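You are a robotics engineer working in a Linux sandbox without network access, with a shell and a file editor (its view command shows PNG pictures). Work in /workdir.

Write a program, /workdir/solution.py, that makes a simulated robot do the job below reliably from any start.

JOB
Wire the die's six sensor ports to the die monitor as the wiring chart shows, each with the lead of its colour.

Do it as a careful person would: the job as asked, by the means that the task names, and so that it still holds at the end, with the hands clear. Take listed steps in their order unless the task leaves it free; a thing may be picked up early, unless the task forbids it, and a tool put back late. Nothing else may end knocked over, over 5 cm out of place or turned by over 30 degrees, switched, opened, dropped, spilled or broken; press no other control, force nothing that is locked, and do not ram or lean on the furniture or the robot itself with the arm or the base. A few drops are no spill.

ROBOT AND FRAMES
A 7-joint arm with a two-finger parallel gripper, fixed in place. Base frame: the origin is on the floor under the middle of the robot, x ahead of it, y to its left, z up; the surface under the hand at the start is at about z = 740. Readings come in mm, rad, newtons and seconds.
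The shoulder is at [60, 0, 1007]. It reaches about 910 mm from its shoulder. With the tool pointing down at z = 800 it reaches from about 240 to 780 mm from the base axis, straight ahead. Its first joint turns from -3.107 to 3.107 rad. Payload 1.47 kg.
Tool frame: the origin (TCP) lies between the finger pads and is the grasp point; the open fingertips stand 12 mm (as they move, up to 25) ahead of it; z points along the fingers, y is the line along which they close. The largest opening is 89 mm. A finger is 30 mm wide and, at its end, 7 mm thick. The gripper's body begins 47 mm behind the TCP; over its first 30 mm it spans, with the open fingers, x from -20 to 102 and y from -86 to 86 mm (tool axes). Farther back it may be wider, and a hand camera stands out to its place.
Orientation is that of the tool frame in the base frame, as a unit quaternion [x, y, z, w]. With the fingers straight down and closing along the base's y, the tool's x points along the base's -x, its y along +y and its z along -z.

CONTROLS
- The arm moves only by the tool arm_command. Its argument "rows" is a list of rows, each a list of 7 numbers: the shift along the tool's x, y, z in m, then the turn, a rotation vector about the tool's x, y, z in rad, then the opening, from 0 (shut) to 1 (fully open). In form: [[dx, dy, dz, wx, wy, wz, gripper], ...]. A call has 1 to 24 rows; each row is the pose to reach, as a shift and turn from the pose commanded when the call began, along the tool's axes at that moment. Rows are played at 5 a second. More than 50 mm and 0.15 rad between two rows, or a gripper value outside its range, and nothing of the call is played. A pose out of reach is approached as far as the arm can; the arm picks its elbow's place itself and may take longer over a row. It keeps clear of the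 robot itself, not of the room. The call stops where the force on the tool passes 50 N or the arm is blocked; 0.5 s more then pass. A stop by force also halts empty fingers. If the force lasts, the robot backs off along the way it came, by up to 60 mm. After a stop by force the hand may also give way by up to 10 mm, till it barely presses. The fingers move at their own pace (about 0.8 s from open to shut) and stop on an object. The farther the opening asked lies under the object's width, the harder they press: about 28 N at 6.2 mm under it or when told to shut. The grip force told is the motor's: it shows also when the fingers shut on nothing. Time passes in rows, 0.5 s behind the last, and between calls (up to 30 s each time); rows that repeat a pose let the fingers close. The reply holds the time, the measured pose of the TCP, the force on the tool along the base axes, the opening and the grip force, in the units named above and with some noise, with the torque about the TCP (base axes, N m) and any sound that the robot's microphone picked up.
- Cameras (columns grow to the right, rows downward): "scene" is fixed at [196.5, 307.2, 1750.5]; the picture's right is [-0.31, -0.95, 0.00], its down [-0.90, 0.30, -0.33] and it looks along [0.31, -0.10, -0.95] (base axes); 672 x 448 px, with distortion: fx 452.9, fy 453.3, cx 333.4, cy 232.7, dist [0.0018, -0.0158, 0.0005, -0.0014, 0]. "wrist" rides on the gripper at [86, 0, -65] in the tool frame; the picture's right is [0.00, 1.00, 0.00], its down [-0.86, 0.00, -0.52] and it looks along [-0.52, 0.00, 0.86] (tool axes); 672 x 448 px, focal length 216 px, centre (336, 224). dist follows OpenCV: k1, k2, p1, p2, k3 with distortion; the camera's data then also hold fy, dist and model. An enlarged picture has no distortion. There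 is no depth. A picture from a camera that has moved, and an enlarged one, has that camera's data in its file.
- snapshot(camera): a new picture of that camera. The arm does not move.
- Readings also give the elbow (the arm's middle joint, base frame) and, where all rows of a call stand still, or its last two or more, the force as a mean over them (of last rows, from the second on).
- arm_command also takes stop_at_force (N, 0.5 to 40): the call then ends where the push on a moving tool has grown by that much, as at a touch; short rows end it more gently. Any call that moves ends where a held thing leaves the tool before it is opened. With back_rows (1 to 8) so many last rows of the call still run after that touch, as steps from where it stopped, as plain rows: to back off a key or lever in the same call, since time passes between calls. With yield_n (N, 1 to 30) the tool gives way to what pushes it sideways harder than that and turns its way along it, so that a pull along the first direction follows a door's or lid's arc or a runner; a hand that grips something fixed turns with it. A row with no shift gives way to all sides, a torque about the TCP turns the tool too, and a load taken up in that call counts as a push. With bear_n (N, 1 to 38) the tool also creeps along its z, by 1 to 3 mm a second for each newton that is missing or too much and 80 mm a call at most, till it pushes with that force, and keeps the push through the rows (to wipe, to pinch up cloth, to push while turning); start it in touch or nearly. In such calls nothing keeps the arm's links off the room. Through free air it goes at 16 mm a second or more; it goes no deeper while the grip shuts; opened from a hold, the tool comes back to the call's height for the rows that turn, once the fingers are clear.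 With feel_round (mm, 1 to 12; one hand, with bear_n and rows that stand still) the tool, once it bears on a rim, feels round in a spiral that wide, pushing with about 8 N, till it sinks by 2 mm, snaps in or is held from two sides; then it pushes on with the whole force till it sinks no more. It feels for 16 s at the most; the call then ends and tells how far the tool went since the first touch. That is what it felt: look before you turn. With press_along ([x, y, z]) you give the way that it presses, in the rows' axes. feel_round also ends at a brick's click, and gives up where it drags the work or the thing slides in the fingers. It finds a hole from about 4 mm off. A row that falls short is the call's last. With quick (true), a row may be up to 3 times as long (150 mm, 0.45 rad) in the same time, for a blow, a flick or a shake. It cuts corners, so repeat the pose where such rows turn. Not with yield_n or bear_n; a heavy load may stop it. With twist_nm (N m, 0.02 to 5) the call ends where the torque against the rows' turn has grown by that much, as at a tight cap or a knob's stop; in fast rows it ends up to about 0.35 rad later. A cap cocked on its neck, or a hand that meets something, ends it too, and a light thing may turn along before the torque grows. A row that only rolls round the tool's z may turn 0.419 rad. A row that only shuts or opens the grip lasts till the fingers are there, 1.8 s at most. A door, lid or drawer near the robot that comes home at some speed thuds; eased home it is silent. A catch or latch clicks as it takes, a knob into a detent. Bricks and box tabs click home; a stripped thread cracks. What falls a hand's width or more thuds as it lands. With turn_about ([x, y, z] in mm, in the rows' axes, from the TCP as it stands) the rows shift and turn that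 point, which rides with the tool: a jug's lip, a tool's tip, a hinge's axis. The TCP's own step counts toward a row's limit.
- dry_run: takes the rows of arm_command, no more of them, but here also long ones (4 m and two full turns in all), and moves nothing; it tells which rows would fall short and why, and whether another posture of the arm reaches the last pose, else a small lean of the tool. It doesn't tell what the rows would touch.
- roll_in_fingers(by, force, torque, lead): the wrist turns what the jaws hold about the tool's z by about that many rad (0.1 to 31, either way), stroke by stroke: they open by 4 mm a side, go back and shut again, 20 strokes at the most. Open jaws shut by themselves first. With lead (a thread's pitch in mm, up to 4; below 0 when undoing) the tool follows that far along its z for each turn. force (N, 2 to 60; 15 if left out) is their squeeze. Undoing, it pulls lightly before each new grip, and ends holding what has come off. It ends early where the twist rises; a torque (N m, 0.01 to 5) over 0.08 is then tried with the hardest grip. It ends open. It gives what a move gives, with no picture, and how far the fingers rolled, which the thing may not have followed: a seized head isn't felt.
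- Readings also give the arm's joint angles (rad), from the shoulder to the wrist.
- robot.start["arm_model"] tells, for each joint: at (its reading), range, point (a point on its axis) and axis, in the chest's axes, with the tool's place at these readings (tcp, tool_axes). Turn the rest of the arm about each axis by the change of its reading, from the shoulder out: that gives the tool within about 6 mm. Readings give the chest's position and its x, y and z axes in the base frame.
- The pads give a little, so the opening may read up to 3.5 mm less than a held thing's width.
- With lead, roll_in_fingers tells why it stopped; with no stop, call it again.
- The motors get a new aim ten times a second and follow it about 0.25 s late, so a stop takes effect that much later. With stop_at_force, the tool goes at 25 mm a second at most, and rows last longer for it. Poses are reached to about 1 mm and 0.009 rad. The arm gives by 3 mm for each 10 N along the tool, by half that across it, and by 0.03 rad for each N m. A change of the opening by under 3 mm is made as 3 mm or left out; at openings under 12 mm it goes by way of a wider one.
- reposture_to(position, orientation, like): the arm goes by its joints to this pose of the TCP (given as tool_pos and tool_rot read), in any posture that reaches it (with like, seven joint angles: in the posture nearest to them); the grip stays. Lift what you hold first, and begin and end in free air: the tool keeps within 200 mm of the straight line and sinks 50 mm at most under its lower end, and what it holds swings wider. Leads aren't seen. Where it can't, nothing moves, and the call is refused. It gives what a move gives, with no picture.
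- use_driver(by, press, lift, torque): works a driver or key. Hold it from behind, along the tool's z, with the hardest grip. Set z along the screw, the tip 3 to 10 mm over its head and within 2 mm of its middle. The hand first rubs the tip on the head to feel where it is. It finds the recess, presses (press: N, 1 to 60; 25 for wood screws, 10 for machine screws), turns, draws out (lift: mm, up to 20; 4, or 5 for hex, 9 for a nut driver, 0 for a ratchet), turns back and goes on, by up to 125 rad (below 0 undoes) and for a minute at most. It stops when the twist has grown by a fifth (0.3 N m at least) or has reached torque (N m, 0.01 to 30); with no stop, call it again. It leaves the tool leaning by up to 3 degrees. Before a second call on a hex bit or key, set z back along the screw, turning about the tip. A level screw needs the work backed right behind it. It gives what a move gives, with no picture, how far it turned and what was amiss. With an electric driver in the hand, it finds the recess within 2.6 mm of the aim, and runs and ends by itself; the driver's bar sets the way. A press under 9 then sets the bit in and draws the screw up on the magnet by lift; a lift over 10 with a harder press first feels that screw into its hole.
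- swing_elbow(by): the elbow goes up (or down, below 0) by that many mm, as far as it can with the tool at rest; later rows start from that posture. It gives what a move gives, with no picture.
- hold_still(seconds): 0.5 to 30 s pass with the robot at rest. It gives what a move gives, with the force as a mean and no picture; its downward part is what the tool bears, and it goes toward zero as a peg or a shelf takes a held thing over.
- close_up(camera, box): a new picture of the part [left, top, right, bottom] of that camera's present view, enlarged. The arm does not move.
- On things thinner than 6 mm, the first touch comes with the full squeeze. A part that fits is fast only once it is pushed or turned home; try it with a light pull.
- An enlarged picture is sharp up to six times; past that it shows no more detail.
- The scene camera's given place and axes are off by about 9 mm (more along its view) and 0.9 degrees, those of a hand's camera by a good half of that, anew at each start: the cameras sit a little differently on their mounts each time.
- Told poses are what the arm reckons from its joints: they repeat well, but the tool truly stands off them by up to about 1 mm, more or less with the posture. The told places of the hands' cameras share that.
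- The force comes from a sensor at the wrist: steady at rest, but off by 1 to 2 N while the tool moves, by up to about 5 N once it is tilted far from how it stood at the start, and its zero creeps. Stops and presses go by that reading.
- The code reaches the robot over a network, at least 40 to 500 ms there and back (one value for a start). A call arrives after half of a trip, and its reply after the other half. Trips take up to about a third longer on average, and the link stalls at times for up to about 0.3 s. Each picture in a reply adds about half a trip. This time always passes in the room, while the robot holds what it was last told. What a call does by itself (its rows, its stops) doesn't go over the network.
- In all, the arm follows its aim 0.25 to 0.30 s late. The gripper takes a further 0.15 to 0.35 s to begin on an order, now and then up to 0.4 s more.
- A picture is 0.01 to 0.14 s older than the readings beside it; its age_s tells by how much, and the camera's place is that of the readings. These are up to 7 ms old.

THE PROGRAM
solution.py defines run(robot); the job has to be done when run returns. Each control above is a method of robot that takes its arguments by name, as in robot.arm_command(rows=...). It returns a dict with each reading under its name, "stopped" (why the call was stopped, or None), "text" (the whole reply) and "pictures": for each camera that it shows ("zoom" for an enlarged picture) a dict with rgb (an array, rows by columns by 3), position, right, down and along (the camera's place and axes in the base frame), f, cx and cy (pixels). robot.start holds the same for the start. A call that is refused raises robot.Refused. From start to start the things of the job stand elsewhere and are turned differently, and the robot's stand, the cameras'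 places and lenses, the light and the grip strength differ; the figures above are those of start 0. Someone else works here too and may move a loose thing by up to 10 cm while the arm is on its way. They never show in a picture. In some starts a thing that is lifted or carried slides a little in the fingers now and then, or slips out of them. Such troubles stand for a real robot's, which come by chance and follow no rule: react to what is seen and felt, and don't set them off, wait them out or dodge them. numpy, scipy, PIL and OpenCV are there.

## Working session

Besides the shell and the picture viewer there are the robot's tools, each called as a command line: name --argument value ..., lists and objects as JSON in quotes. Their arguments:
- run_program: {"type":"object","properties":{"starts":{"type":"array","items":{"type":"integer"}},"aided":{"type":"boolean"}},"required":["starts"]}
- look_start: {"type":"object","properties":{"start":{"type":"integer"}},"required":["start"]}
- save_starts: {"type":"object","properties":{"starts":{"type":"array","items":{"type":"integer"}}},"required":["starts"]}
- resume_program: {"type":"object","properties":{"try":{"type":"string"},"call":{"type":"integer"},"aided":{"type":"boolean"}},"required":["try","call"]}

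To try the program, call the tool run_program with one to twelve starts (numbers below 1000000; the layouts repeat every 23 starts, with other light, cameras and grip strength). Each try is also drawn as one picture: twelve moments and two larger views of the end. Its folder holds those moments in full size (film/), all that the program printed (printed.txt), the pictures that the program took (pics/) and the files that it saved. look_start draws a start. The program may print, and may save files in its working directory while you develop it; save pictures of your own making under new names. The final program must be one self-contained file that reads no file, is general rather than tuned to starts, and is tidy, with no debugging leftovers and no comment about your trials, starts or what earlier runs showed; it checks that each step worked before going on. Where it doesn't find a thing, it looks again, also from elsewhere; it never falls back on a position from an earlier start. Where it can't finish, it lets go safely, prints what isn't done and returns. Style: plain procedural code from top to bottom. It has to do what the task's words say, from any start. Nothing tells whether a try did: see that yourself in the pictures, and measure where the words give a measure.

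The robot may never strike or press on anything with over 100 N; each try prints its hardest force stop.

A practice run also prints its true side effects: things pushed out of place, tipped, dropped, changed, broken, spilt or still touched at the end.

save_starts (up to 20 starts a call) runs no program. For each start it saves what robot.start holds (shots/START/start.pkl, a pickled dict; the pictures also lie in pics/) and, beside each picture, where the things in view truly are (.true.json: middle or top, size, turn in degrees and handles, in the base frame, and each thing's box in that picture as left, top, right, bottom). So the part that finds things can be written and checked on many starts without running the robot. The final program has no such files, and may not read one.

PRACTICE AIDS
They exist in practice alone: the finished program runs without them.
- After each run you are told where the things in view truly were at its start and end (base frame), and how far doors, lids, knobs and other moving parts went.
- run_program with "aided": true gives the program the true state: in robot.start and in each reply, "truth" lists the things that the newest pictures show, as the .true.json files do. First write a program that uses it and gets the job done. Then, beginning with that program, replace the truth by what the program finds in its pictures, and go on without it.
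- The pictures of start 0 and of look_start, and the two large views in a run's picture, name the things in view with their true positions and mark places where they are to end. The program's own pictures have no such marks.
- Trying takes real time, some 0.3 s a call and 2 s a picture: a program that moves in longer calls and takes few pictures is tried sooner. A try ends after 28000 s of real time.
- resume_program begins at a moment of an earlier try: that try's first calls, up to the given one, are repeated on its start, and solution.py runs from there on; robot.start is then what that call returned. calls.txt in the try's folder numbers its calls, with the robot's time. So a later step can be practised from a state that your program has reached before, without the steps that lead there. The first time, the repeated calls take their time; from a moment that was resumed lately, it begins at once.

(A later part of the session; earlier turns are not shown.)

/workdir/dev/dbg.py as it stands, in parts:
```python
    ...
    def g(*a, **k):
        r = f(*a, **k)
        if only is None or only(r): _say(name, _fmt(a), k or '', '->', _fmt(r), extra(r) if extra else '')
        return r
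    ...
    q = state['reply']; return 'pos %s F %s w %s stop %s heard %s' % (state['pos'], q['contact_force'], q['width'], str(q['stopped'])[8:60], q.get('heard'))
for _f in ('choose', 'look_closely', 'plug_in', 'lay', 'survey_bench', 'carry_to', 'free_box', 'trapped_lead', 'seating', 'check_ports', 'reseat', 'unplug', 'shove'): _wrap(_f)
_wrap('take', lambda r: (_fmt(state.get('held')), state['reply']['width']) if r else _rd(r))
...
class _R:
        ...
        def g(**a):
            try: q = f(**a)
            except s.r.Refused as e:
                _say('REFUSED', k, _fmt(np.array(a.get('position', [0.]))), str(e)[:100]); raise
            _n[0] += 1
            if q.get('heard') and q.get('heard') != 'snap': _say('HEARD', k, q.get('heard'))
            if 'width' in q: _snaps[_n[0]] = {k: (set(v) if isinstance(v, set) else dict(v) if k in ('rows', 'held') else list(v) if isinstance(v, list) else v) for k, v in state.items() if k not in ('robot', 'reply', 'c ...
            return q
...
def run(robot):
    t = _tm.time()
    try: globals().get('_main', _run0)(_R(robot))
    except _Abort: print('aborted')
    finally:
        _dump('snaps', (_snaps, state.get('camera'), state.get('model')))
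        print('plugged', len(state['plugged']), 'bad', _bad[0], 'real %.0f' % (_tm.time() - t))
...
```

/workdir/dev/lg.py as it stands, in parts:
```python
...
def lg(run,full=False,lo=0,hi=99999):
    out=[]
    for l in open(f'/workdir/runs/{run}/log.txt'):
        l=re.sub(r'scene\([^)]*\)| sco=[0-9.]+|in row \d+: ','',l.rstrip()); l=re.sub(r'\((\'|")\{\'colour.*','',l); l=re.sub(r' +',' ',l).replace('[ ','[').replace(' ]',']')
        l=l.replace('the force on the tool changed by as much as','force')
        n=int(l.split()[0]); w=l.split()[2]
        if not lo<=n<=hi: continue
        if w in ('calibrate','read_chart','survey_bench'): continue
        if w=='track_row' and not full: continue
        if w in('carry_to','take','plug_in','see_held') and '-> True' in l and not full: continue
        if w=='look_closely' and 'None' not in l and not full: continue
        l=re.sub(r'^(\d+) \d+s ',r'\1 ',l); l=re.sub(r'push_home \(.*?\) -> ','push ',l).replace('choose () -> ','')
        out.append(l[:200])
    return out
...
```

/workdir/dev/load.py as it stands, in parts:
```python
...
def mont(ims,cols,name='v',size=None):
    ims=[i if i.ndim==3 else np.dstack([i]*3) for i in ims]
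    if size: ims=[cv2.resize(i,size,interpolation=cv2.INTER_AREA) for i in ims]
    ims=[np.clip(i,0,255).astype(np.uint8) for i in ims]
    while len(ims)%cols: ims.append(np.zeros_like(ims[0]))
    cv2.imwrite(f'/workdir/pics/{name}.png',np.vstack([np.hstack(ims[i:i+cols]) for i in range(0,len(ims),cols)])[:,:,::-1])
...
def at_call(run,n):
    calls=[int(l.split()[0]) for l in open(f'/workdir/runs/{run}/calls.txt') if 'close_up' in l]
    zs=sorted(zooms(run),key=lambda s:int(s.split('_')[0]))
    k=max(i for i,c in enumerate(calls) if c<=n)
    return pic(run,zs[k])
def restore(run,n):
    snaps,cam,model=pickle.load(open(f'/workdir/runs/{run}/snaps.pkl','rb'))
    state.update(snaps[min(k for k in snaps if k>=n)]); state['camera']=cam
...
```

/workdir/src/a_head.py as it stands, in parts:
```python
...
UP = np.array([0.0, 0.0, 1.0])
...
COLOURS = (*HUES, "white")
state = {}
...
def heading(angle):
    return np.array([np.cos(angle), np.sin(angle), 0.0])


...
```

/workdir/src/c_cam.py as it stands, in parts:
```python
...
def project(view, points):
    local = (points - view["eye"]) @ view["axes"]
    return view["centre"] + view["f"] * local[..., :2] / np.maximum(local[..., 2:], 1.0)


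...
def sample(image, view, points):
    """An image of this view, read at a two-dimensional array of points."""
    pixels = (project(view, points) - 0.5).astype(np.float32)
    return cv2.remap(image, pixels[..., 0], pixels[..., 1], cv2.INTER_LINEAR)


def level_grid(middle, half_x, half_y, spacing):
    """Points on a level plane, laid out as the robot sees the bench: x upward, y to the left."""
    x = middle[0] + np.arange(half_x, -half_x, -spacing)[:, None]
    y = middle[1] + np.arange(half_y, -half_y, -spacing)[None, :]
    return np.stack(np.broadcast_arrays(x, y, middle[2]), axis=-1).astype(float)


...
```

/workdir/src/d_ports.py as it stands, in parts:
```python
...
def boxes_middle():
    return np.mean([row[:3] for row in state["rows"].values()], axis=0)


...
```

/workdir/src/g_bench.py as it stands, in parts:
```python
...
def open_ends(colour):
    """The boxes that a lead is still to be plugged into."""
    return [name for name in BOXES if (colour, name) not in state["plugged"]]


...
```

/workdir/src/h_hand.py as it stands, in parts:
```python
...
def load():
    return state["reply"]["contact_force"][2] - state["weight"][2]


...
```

View /workdir/pics/v.png

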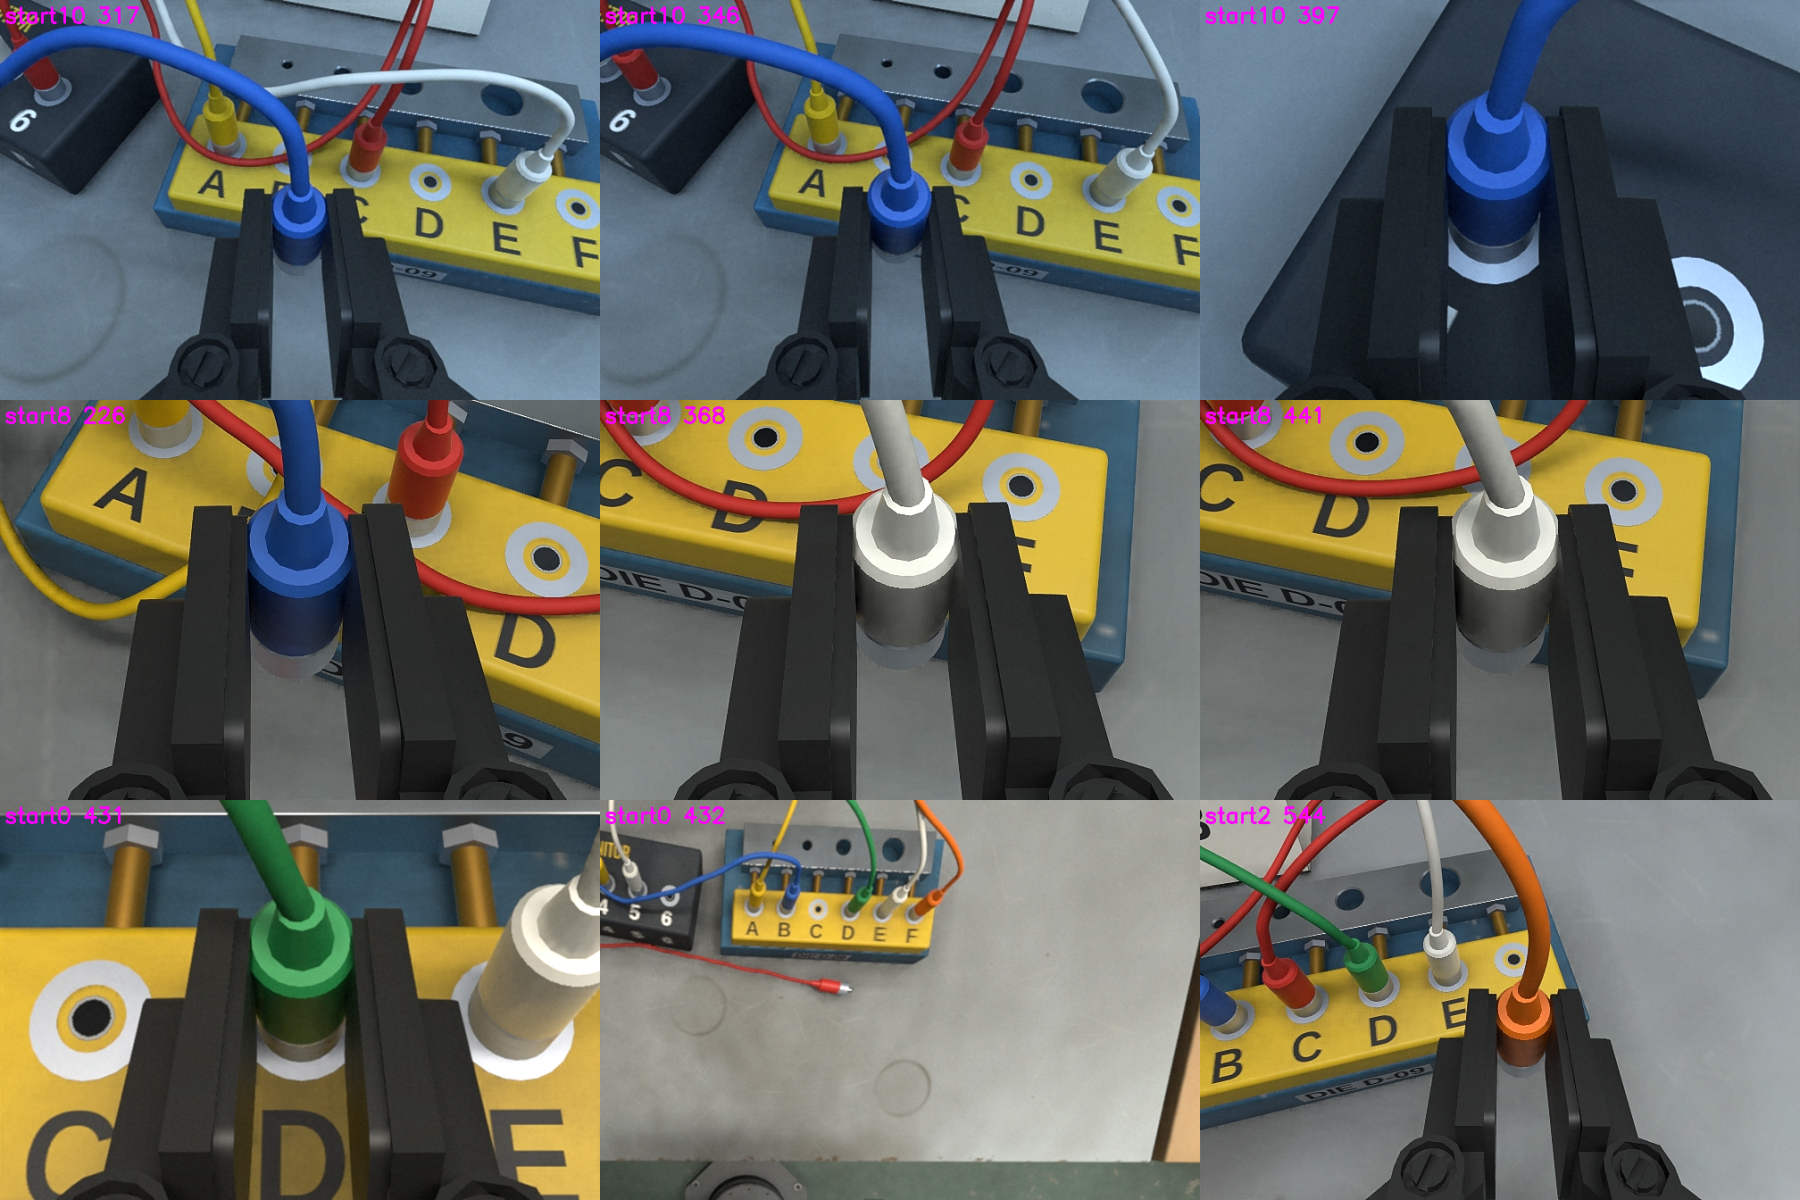

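```bash
cd /workdir && cat >> dev/load.py <<'E'
def overheads(run):
    out=[]; done=0
    for l in open(f'/workdir/runs/{run}/log.txt'):
        if ' survey_bench ' not in l: continue
        n=int(l.split()[0])
        try: restore(run,n-2)
        except Exception: continue
        fin=[c for c in COLOURS if not open_ends(c)]
        if len(fin)>done:
            done=len(fin); m=boxes_middle(); g=level_grid(m+[20,0,0],110,310,1.4); top=np.zeros(g.shape,np.uint8)
            for k in (n-1,n):
                v=at_call(run,k); sh=sample(np.full(v['rgb'].shape[:2],255,np.uint8),v,g)==255; top[sh]=sample(v['rgb'],v,g)[sh]
            top=np.clip(top*(150/np.median(top)),0,255).astype(np.uint8); cv2.putText(top,f'{run[:3]}/{run[9:]} {n}',(3,14),0,0.5,(255,0,255),1); out.append(top)
    return out
def sheet(runs,cols=4,first=0):
    ims=[]
    for r in runs:
        o=overheads(r)[first:first+cols]; ims+=o+[np.zeros((158,443,3),np.uint8)]*(cols-len(o))
    mont(ims,cols,size=(443,158))
E
python3 -c "
exec(open('/workdir/dev/load.py').read())
sheet([f'{a}_start{b}' for a in ('015','018') for b in (8,10,0,2)])"
```

```text
(no output)
```

View /workdir/pics/v.png

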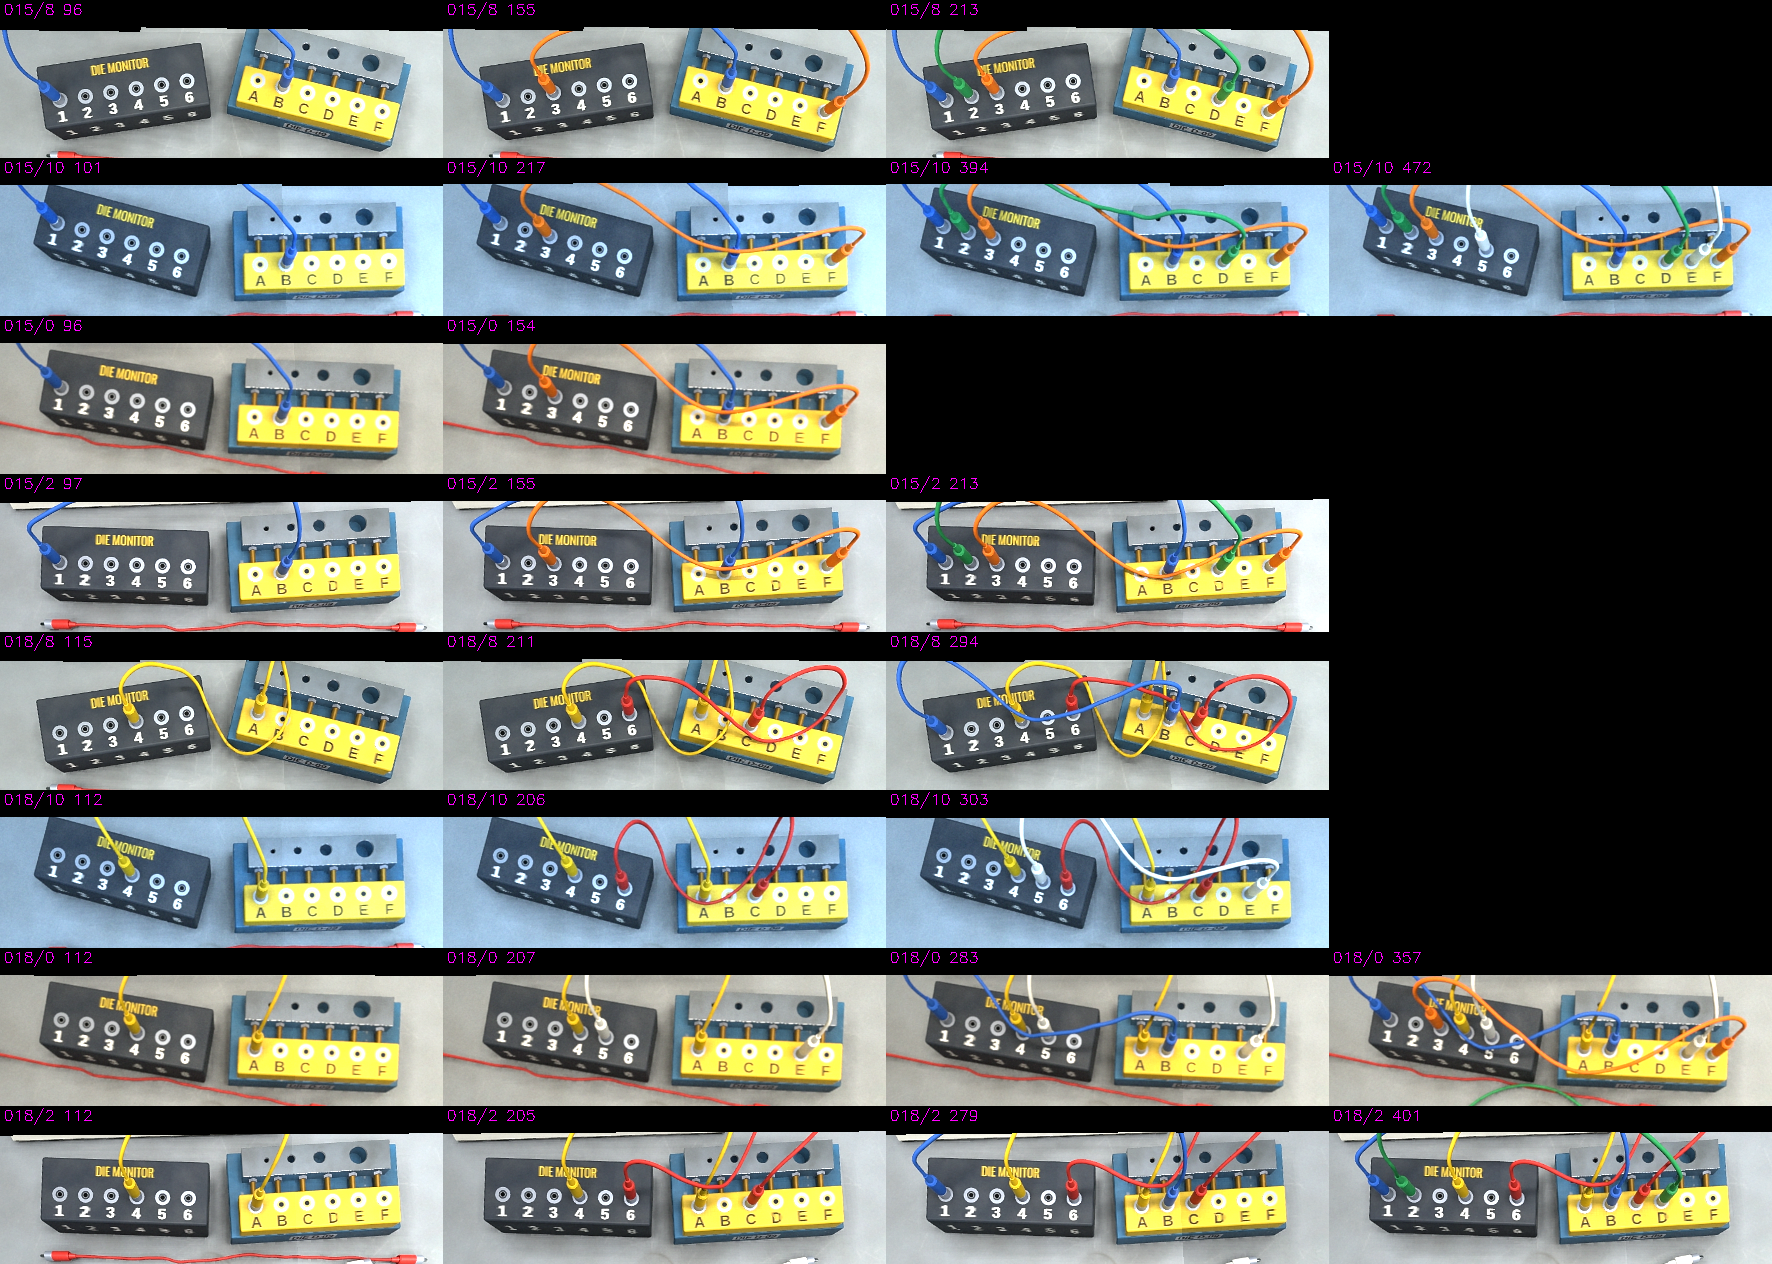

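```bash
cd /workdir && cat > /tmp/t.py <<'E'
exec(open('/workdir/dev/load.py').read())
run='018_start0'; restore(run,38); ims=[]
def wire(im,v,name,f,b,h,z0,z1,col):
    row=state['rows'][name]
    P=lambda a,l,z: tuple(int(round(q)) for q in project(v,row[:3]*[1,1,0]+a*heading(row[3])+l*heading(row[3]+np.pi/2)+(740+z)*UP))
    for z in (z0,z1):
        c=[P(f,-h,z),P(f,h,z),P(b,h,z),P(b,-h,z)]
        for i in range(4): cv2.line(im,c[i],c[i-1],col,1)
for n in (3,6,9,12,16,19):
    v=at_call(run,n); im=np.clip(v['rgb']*1.3,0,255).astype(np.uint8)
    wire(im,v,'die',-42,90,124,0,16,(255,0,0)); wire(im,v,'die',-36,16,114,16,49.4,(0,255,0)); wire(im,v,'monitor',-38,51,116,0,49.4,(255,0,255))
    ims.append(im)
mont(ims,3)
E
python3 /tmp/t.py; python3 - <<'E'
import json,glob
for n in range(23):
    T=json.load(open(glob.glob(f'/workdir/shots/{n}/pics/*scene.true.json')[0])); T=T['things'] if isinstance(T,dict) else T
    if n<2: print([t for t in T if 'plug' not in t['name'] and 'lead' not in t['name']])
E
```

```text
[]
[]
```

View /workdir/pics/v.png

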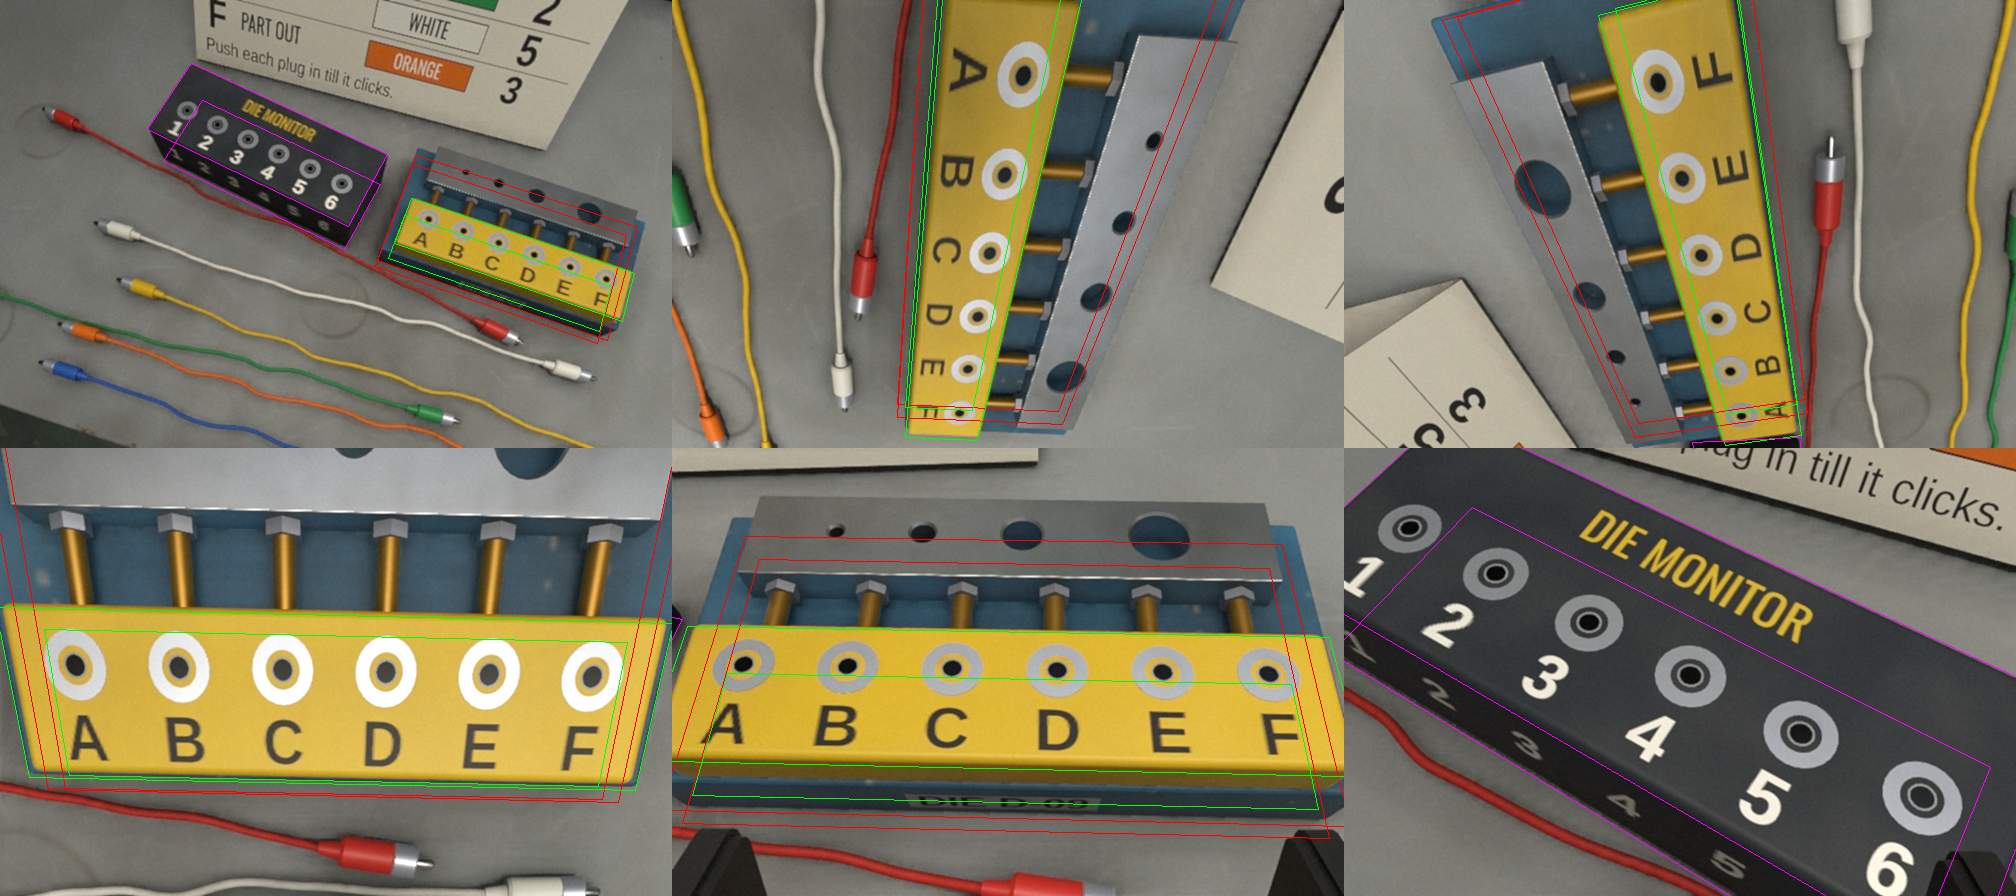

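```bash
cd /workdir && wc -l src/*.py dev/*.py && cat src/a_head.py src/b_arm.py src/c_cam.py
```

```text
   65 src/a_head.py
  128 src/b_arm.py
   57 src/c_cam.py
  178 src/d_ports.py
  175 src/e_plugs.py
   89 src/f_chart.py
   70 src/g_bench.py
  267 src/h_hand.py
   78 src/i_plan.py
   44 src/z_run.py
   53 dev/base.py
   35 dev/collect.py
   22 dev/collect2.py
   94 dev/dbg.py
   92 dev/exp1.py
   23 dev/exp2.py
   16 dev/exp3.py
   20 dev/exp4.py
   29 dev/exp5.py
   24 dev/kin.py
   18 dev/lg.py
   60 dev/load.py
    7 dev/mont.py
   45 dev/rings.py
 1689 total
"""Wire the die's sensor ports to the die monitor as the wiring chart shows.

Lengths are in mm and angles in rad, in the base frame unless said otherwise.
"""
import cv2
import numpy as np
from scipy import ndimage
from scipy.optimize import least_squares, linear_sum_assignment
from scipy.spatial.transform import Rotation

UP = np.array([0.0, 0.0, 1.0])
DEG = np.pi / 180

SHOULDER = np.array([60.0, 0.0, 1007.0])

# The hand, in the tool frame. Each slice of it is (z, half its size in x, how far it stands out from the opening).
FULL_OPENING, PLUG_OPENING = 89.0, 23.0
CAMERA_MOUNT, CAMERA_LEAN = np.array([86.0, 0.0, -64.5]), 31.1 * DEG
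FINGER_CORNER = np.array([15.0, 0.0, 25.0])
HAND_SLICES = np.array([(-95, 40, 45), (-47, 22, 42), (-36, 15, 35), (-20, 15, 20), (0, 15, 12), (5, 15, 7), (25, 15, 7)])

# The boxes: front, back and half length, from the middle of the row of ports.
BOXES = {"die": (-42.0, 90.0, 124.0), "monitor": (-38.0, 51.0, 116.0)}
BOX_HEIGHT, PORT_PITCH, PORT_RADIUS, PORT_DEPTH = 49.4, 36.0, 11.0, 9.0

# A plug, measured back from the tip of its pin, and how the hand holds it.
PLUG_RADIUS, BODY_START, BODY_MIDDLE, BODY_END = 7.5, 21.0, 33.2, 45.4
GRIP_TILT, GRIP_BACK = 25 * DEG, 44.0

# The plug's rims: how far back each is, its radius, and half the arc of it that shows from behind.
REAR_FACE = 46.0
RIMS = np.array([(10, 7.5, 0.9), (21, 7.2, 1.0), (44, 7.5, 1.3), (46, 6.4, 2.1), (46, 4.4, 1.3), (56, 2.9, 1.6)])

# How far a loose plug lies from its lead's other plug, and from the port which that one is in.
LEAD_SPAN, PORT_SPAN = 505.0, 410.0

# The leads' colours, as hue and its spread in degrees.
HUES = {"red": (0, 14), "orange": (22, 12), "yellow": (47, 14), "green": (140, 28), "blue": (223, 16)}
COLOURS = (*HUES, "white")

state = {}


def unit(v):
    v = np.asarray(v, float)
    return v / max(np.linalg.norm(v), 1e-9)


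def wrap(angle):
    return (angle + np.pi) % (2 * np.pi) - np.pi


def azimuth(v):
    return np.arctan2(v[1], v[0])


def heading(angle):
    return np.array([np.cos(angle), np.sin(angle), 0.0])


def outward(point):
    """The bearing of a point from the arm's shoulder."""
    return azimuth(point - SHOULDER)


# ---------------------------------------------------------------- moving the arm

def hand_axes(angles):
    """Tool axes for (yaw, tilt, roll).

    Yaw is the bearing of the hand's camera side, tilt swings the fingers from
    straight down toward that side, and roll leans the hand sideways.
    """
    yaw, tilt, roll = angles
    return Rotation.from_euler("ZXY", [yaw, roll, -tilt]).as_matrix() * [1, -1, -1]


def hand_angles(axes):
    yaw, roll, tilt = Rotation.from_matrix(axes * [1, -1, -1]).as_euler("ZXY")
    return np.array([yaw, -tilt, roll])


def note(reply):
    """Keep the readings of a reply; the yaw is counted on without jumps."""
    state["reply"] = reply
    state["sounds"] += str(reply.get("heard") or "")
    state["pos"] = np.array(reply["tool_pos"], float)
    state["axes"] = Rotation.from_quat(reply["tool_rot"]).as_matrix()
    angles = hand_angles(state["axes"])
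    around = state.get("yaw_near", outward(state["pos"]))
    angles[0] = around + wrap(angles[0] - around)
    state["angles"], state["yaw_near"] = angles, angles[0]
    return reply


def tool_pose(joints):
    """The tool's position and axes at these joint angles."""
    model = state["model"]
    turn, shift = np.eye(3), state["chest"]
    for at, point, axis, joint in zip(model["at"], model["point"], model["axis"], joints):
        step = cv2.Rodrigues(unit(axis) * (joint - at))[0]
        shift = shift + turn @ (point - step @ point)
        turn = turn @ step
    return turn @ model["tcp"] + shift, turn @ model["tool_axes"].T


def posture_for(pos, angles):
    """Joint angles that reach a pose with the elbow up and bent and the wrist not flipped; None if there are none."""
    low, high = state["model"]["range"].T + [[0.02], [-0.02]]
    low[3], low[4], high[4] = 0.62, -1.7, 1.7
    bearing, twist, goal = outward(pos), outward(pos) - angles[0], hand_axes(angles)
    easy = np.clip([bearing, 0.3, 0, 2.0, 0, 0.7 - 1.5 * angles[1] * np.cos(twist), twist], low + 0.1, high - 0.1)

    def misses(joints):
        at, axes = tool_pose(joints)
        return np.r_[(at - pos) / 5, cv2.Rodrigues(goal @ axes.T)[0].ravel() * 60, joints[2] * 0.8, joints[4] * 0.5]

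    fit = least_squares(misses, easy, bounds=(low, high), max_nfev=40, ftol=1e-3)
    return fit.x if np.linalg.norm(fit.fun[:6]) < 0.3 else None


def play(rows, **options):
    rows = [[float(v) for v in row] for row in rows]
    return note(state["robot"].arm_command(rows=rows, **options))


def glide(pos, angles=None, opening=None, step=40.0, **options):
    """Go straight to a pose, easing in and out. True if nothing stopped the arm."""
    pos = np.array(pos, float)
    angles = state["angles"].copy() if angles is None else np.array(angles, float)
    if opening is not None:
        state["grip"] = opening / FULL_OPENING
    while True:
        start, start_angles, axes = state["pos"], state["angles"], state["axes"]
        size = max(np.linalg.norm(pos - start) / step, np.abs(angles - start_angles).sum() / 0.13)
        part = min(1.0, 17 / max(size, 1e-6))
        count = max(1, int(np.ceil(size * part * 1.3)))
        even = np.arange(1, count + 1) / count
        rows = []
        for share in part * (even - 0.3 * np.sin(2 * np.pi * even) / (2 * np.pi)):
            turn = axes.T @ hand_axes(start_angles + share * (angles - start_angles))
            rows.append([*(axes.T @ (pos - start) * share / 1000), *Rotation.from_matrix(turn).as_rotvec(),
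                         state["grip"]])
        state["yaw_near"] = start_angles[0] + part * (angles[0] - start_angles[0]) / 2
        if play(rows + rows[-1:], **options)["stopped"]:
            return False
        if part == 1.0:
            return np.linalg.norm(state["pos"] - pos) < 12


def set_opening(opening):
    state["grip"] = opening / FULL_OPENING
    return play([[0, 0, 0, 0, 0, 0, state["grip"]]] * 2)


def hop(pos, angles, joints):
    """Go by the joints to a pose in free air, or straight where the arm finds no such way."""
    robot = state["robot"]
    try:
        reply = robot.reposture_to(position=[float(v) for v in pos], like=[float(v) for v in joints],
                                   orientation=Rotation.from_matrix(hand_axes(angles)).as_quat().tolist())
    except robot.Refused:
        return glide(pos, angles)
    state["yaw_near"] = angles[0]
    note(reply)
    return np.linalg.norm(state["pos"] - pos) < 12


def swing_to(pos, angles):
    """Go to a pose in free air. The wrist passes its straight position in the arm's plane, so that it doesn't flip."""
    joints = posture_for(pos, angles)
    if joints is None:
        return False
    low, high = sorted([state["angles"][1], angles[1]])
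    if low < 15 * DEG and high > 42 * DEG:
        middle = (state["pos"] + pos) / 2 + 20 * UP
        between = np.array([outward(middle), 28 * DEG, 0])
        passing = posture_for(middle, between)
        if passing is not None and not hop(middle, between, passing):
            return False
    return hop(pos, angles, joints)


def settle():
    return note(state["robot"].hold_still(seconds=0.5))


def viewing_pose(eye, yaw, lean):
    """The tool pose that puts the camera at eye, looking down and by lean toward yaw, counted from outward."""
    angles = np.array([outward(eye) + yaw, CAMERA_LEAN + lean, 0.0])
    return np.asarray(eye, float) - hand_axes(angles) @ CAMERA_MOUNT, angles


# ---------------------------------------------------------------- pictures

def corrected(view, mount=None):
    """The view with the camera's place put right by the mount's error (shift, turn; camera axes)."""
    mount = state["mount"] if mount is None else mount
    eye, axes = view["told"]
    return dict(view, eye=eye + axes @ mount[:3], axes=axes @ cv2.Rodrigues(mount[3:6])[0])


def as_view(picture):
    axes = np.column_stack([picture["right"], picture["down"], picture["along"]])
    return corrected({"rgb": picture["rgb"], "f": picture["f"], "centre": np.array([picture["cx"], picture["cy"]]),
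                      "told": (np.array(picture["position"], float), axes)})


def project(view, points):
    local = (points - view["eye"]) @ view["axes"]
    return view["centre"] + view["f"] * local[..., :2] / np.maximum(local[..., 2:], 1.0)


def at_height(view, pixels, z):
    """Where the rays through these pixels meet the level z."""
    flat = (np.asarray(pixels, float) - view["centre"]) / view["f"]
    rays = flat @ view["axes"][:, :2].T + view["axes"][:, 2]
    return view["eye"] + rays * ((z - view["eye"][2]) / rays[..., 2:])


def sample(image, view, points):
    """An image of this view, read at a two-dimensional array of points."""
    pixels = (project(view, points) - 0.5).astype(np.float32)
    return cv2.remap(image, pixels[..., 0], pixels[..., 1], cv2.INTER_LINEAR)


def level_grid(middle, half_x, half_y, spacing):
    """Points on a level plane, laid out as the robot sees the bench: x upward, y to the left."""
    x = middle[0] + np.arange(half_x, -half_x, -spacing)[:, None]
    y = middle[1] + np.arange(half_y, -half_y, -spacing)[None, :]
    return np.stack(np.broadcast_arrays(x, y, middle[2]), axis=-1).astype(float)


def picture_of(points, most=6.0):
    """A new picture from the hand camera, enlarged to the part that holds these points."""
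    offset, axes, lens = state["camera"]
    view = corrected(dict(lens, told=(state["pos"] + state["axes"] @ offset, state["axes"] @ axes)))
    size = np.array(view["rgb"].shape[1::-1], float)
    pixels = np.clip(project(view, np.asarray(points, float).reshape(-1, 3)), 0, size)
    low, high = pixels.min(axis=0), pixels.max(axis=0)
    half = size / 2 * np.clip(((high - low) / size).max(), 1 / most, 0.9)
    middle = np.clip((low + high) / 2, half, size - half)
    box = [int(round(v)) for v in (*(middle - half), *(middle + half))]
    return as_view(state["robot"].close_up(camera="wrist", box=box)["pictures"]["zoom"])


def around(point, radius):
    return point + radius * np.vstack([np.eye(3), -np.eye(3)])
```

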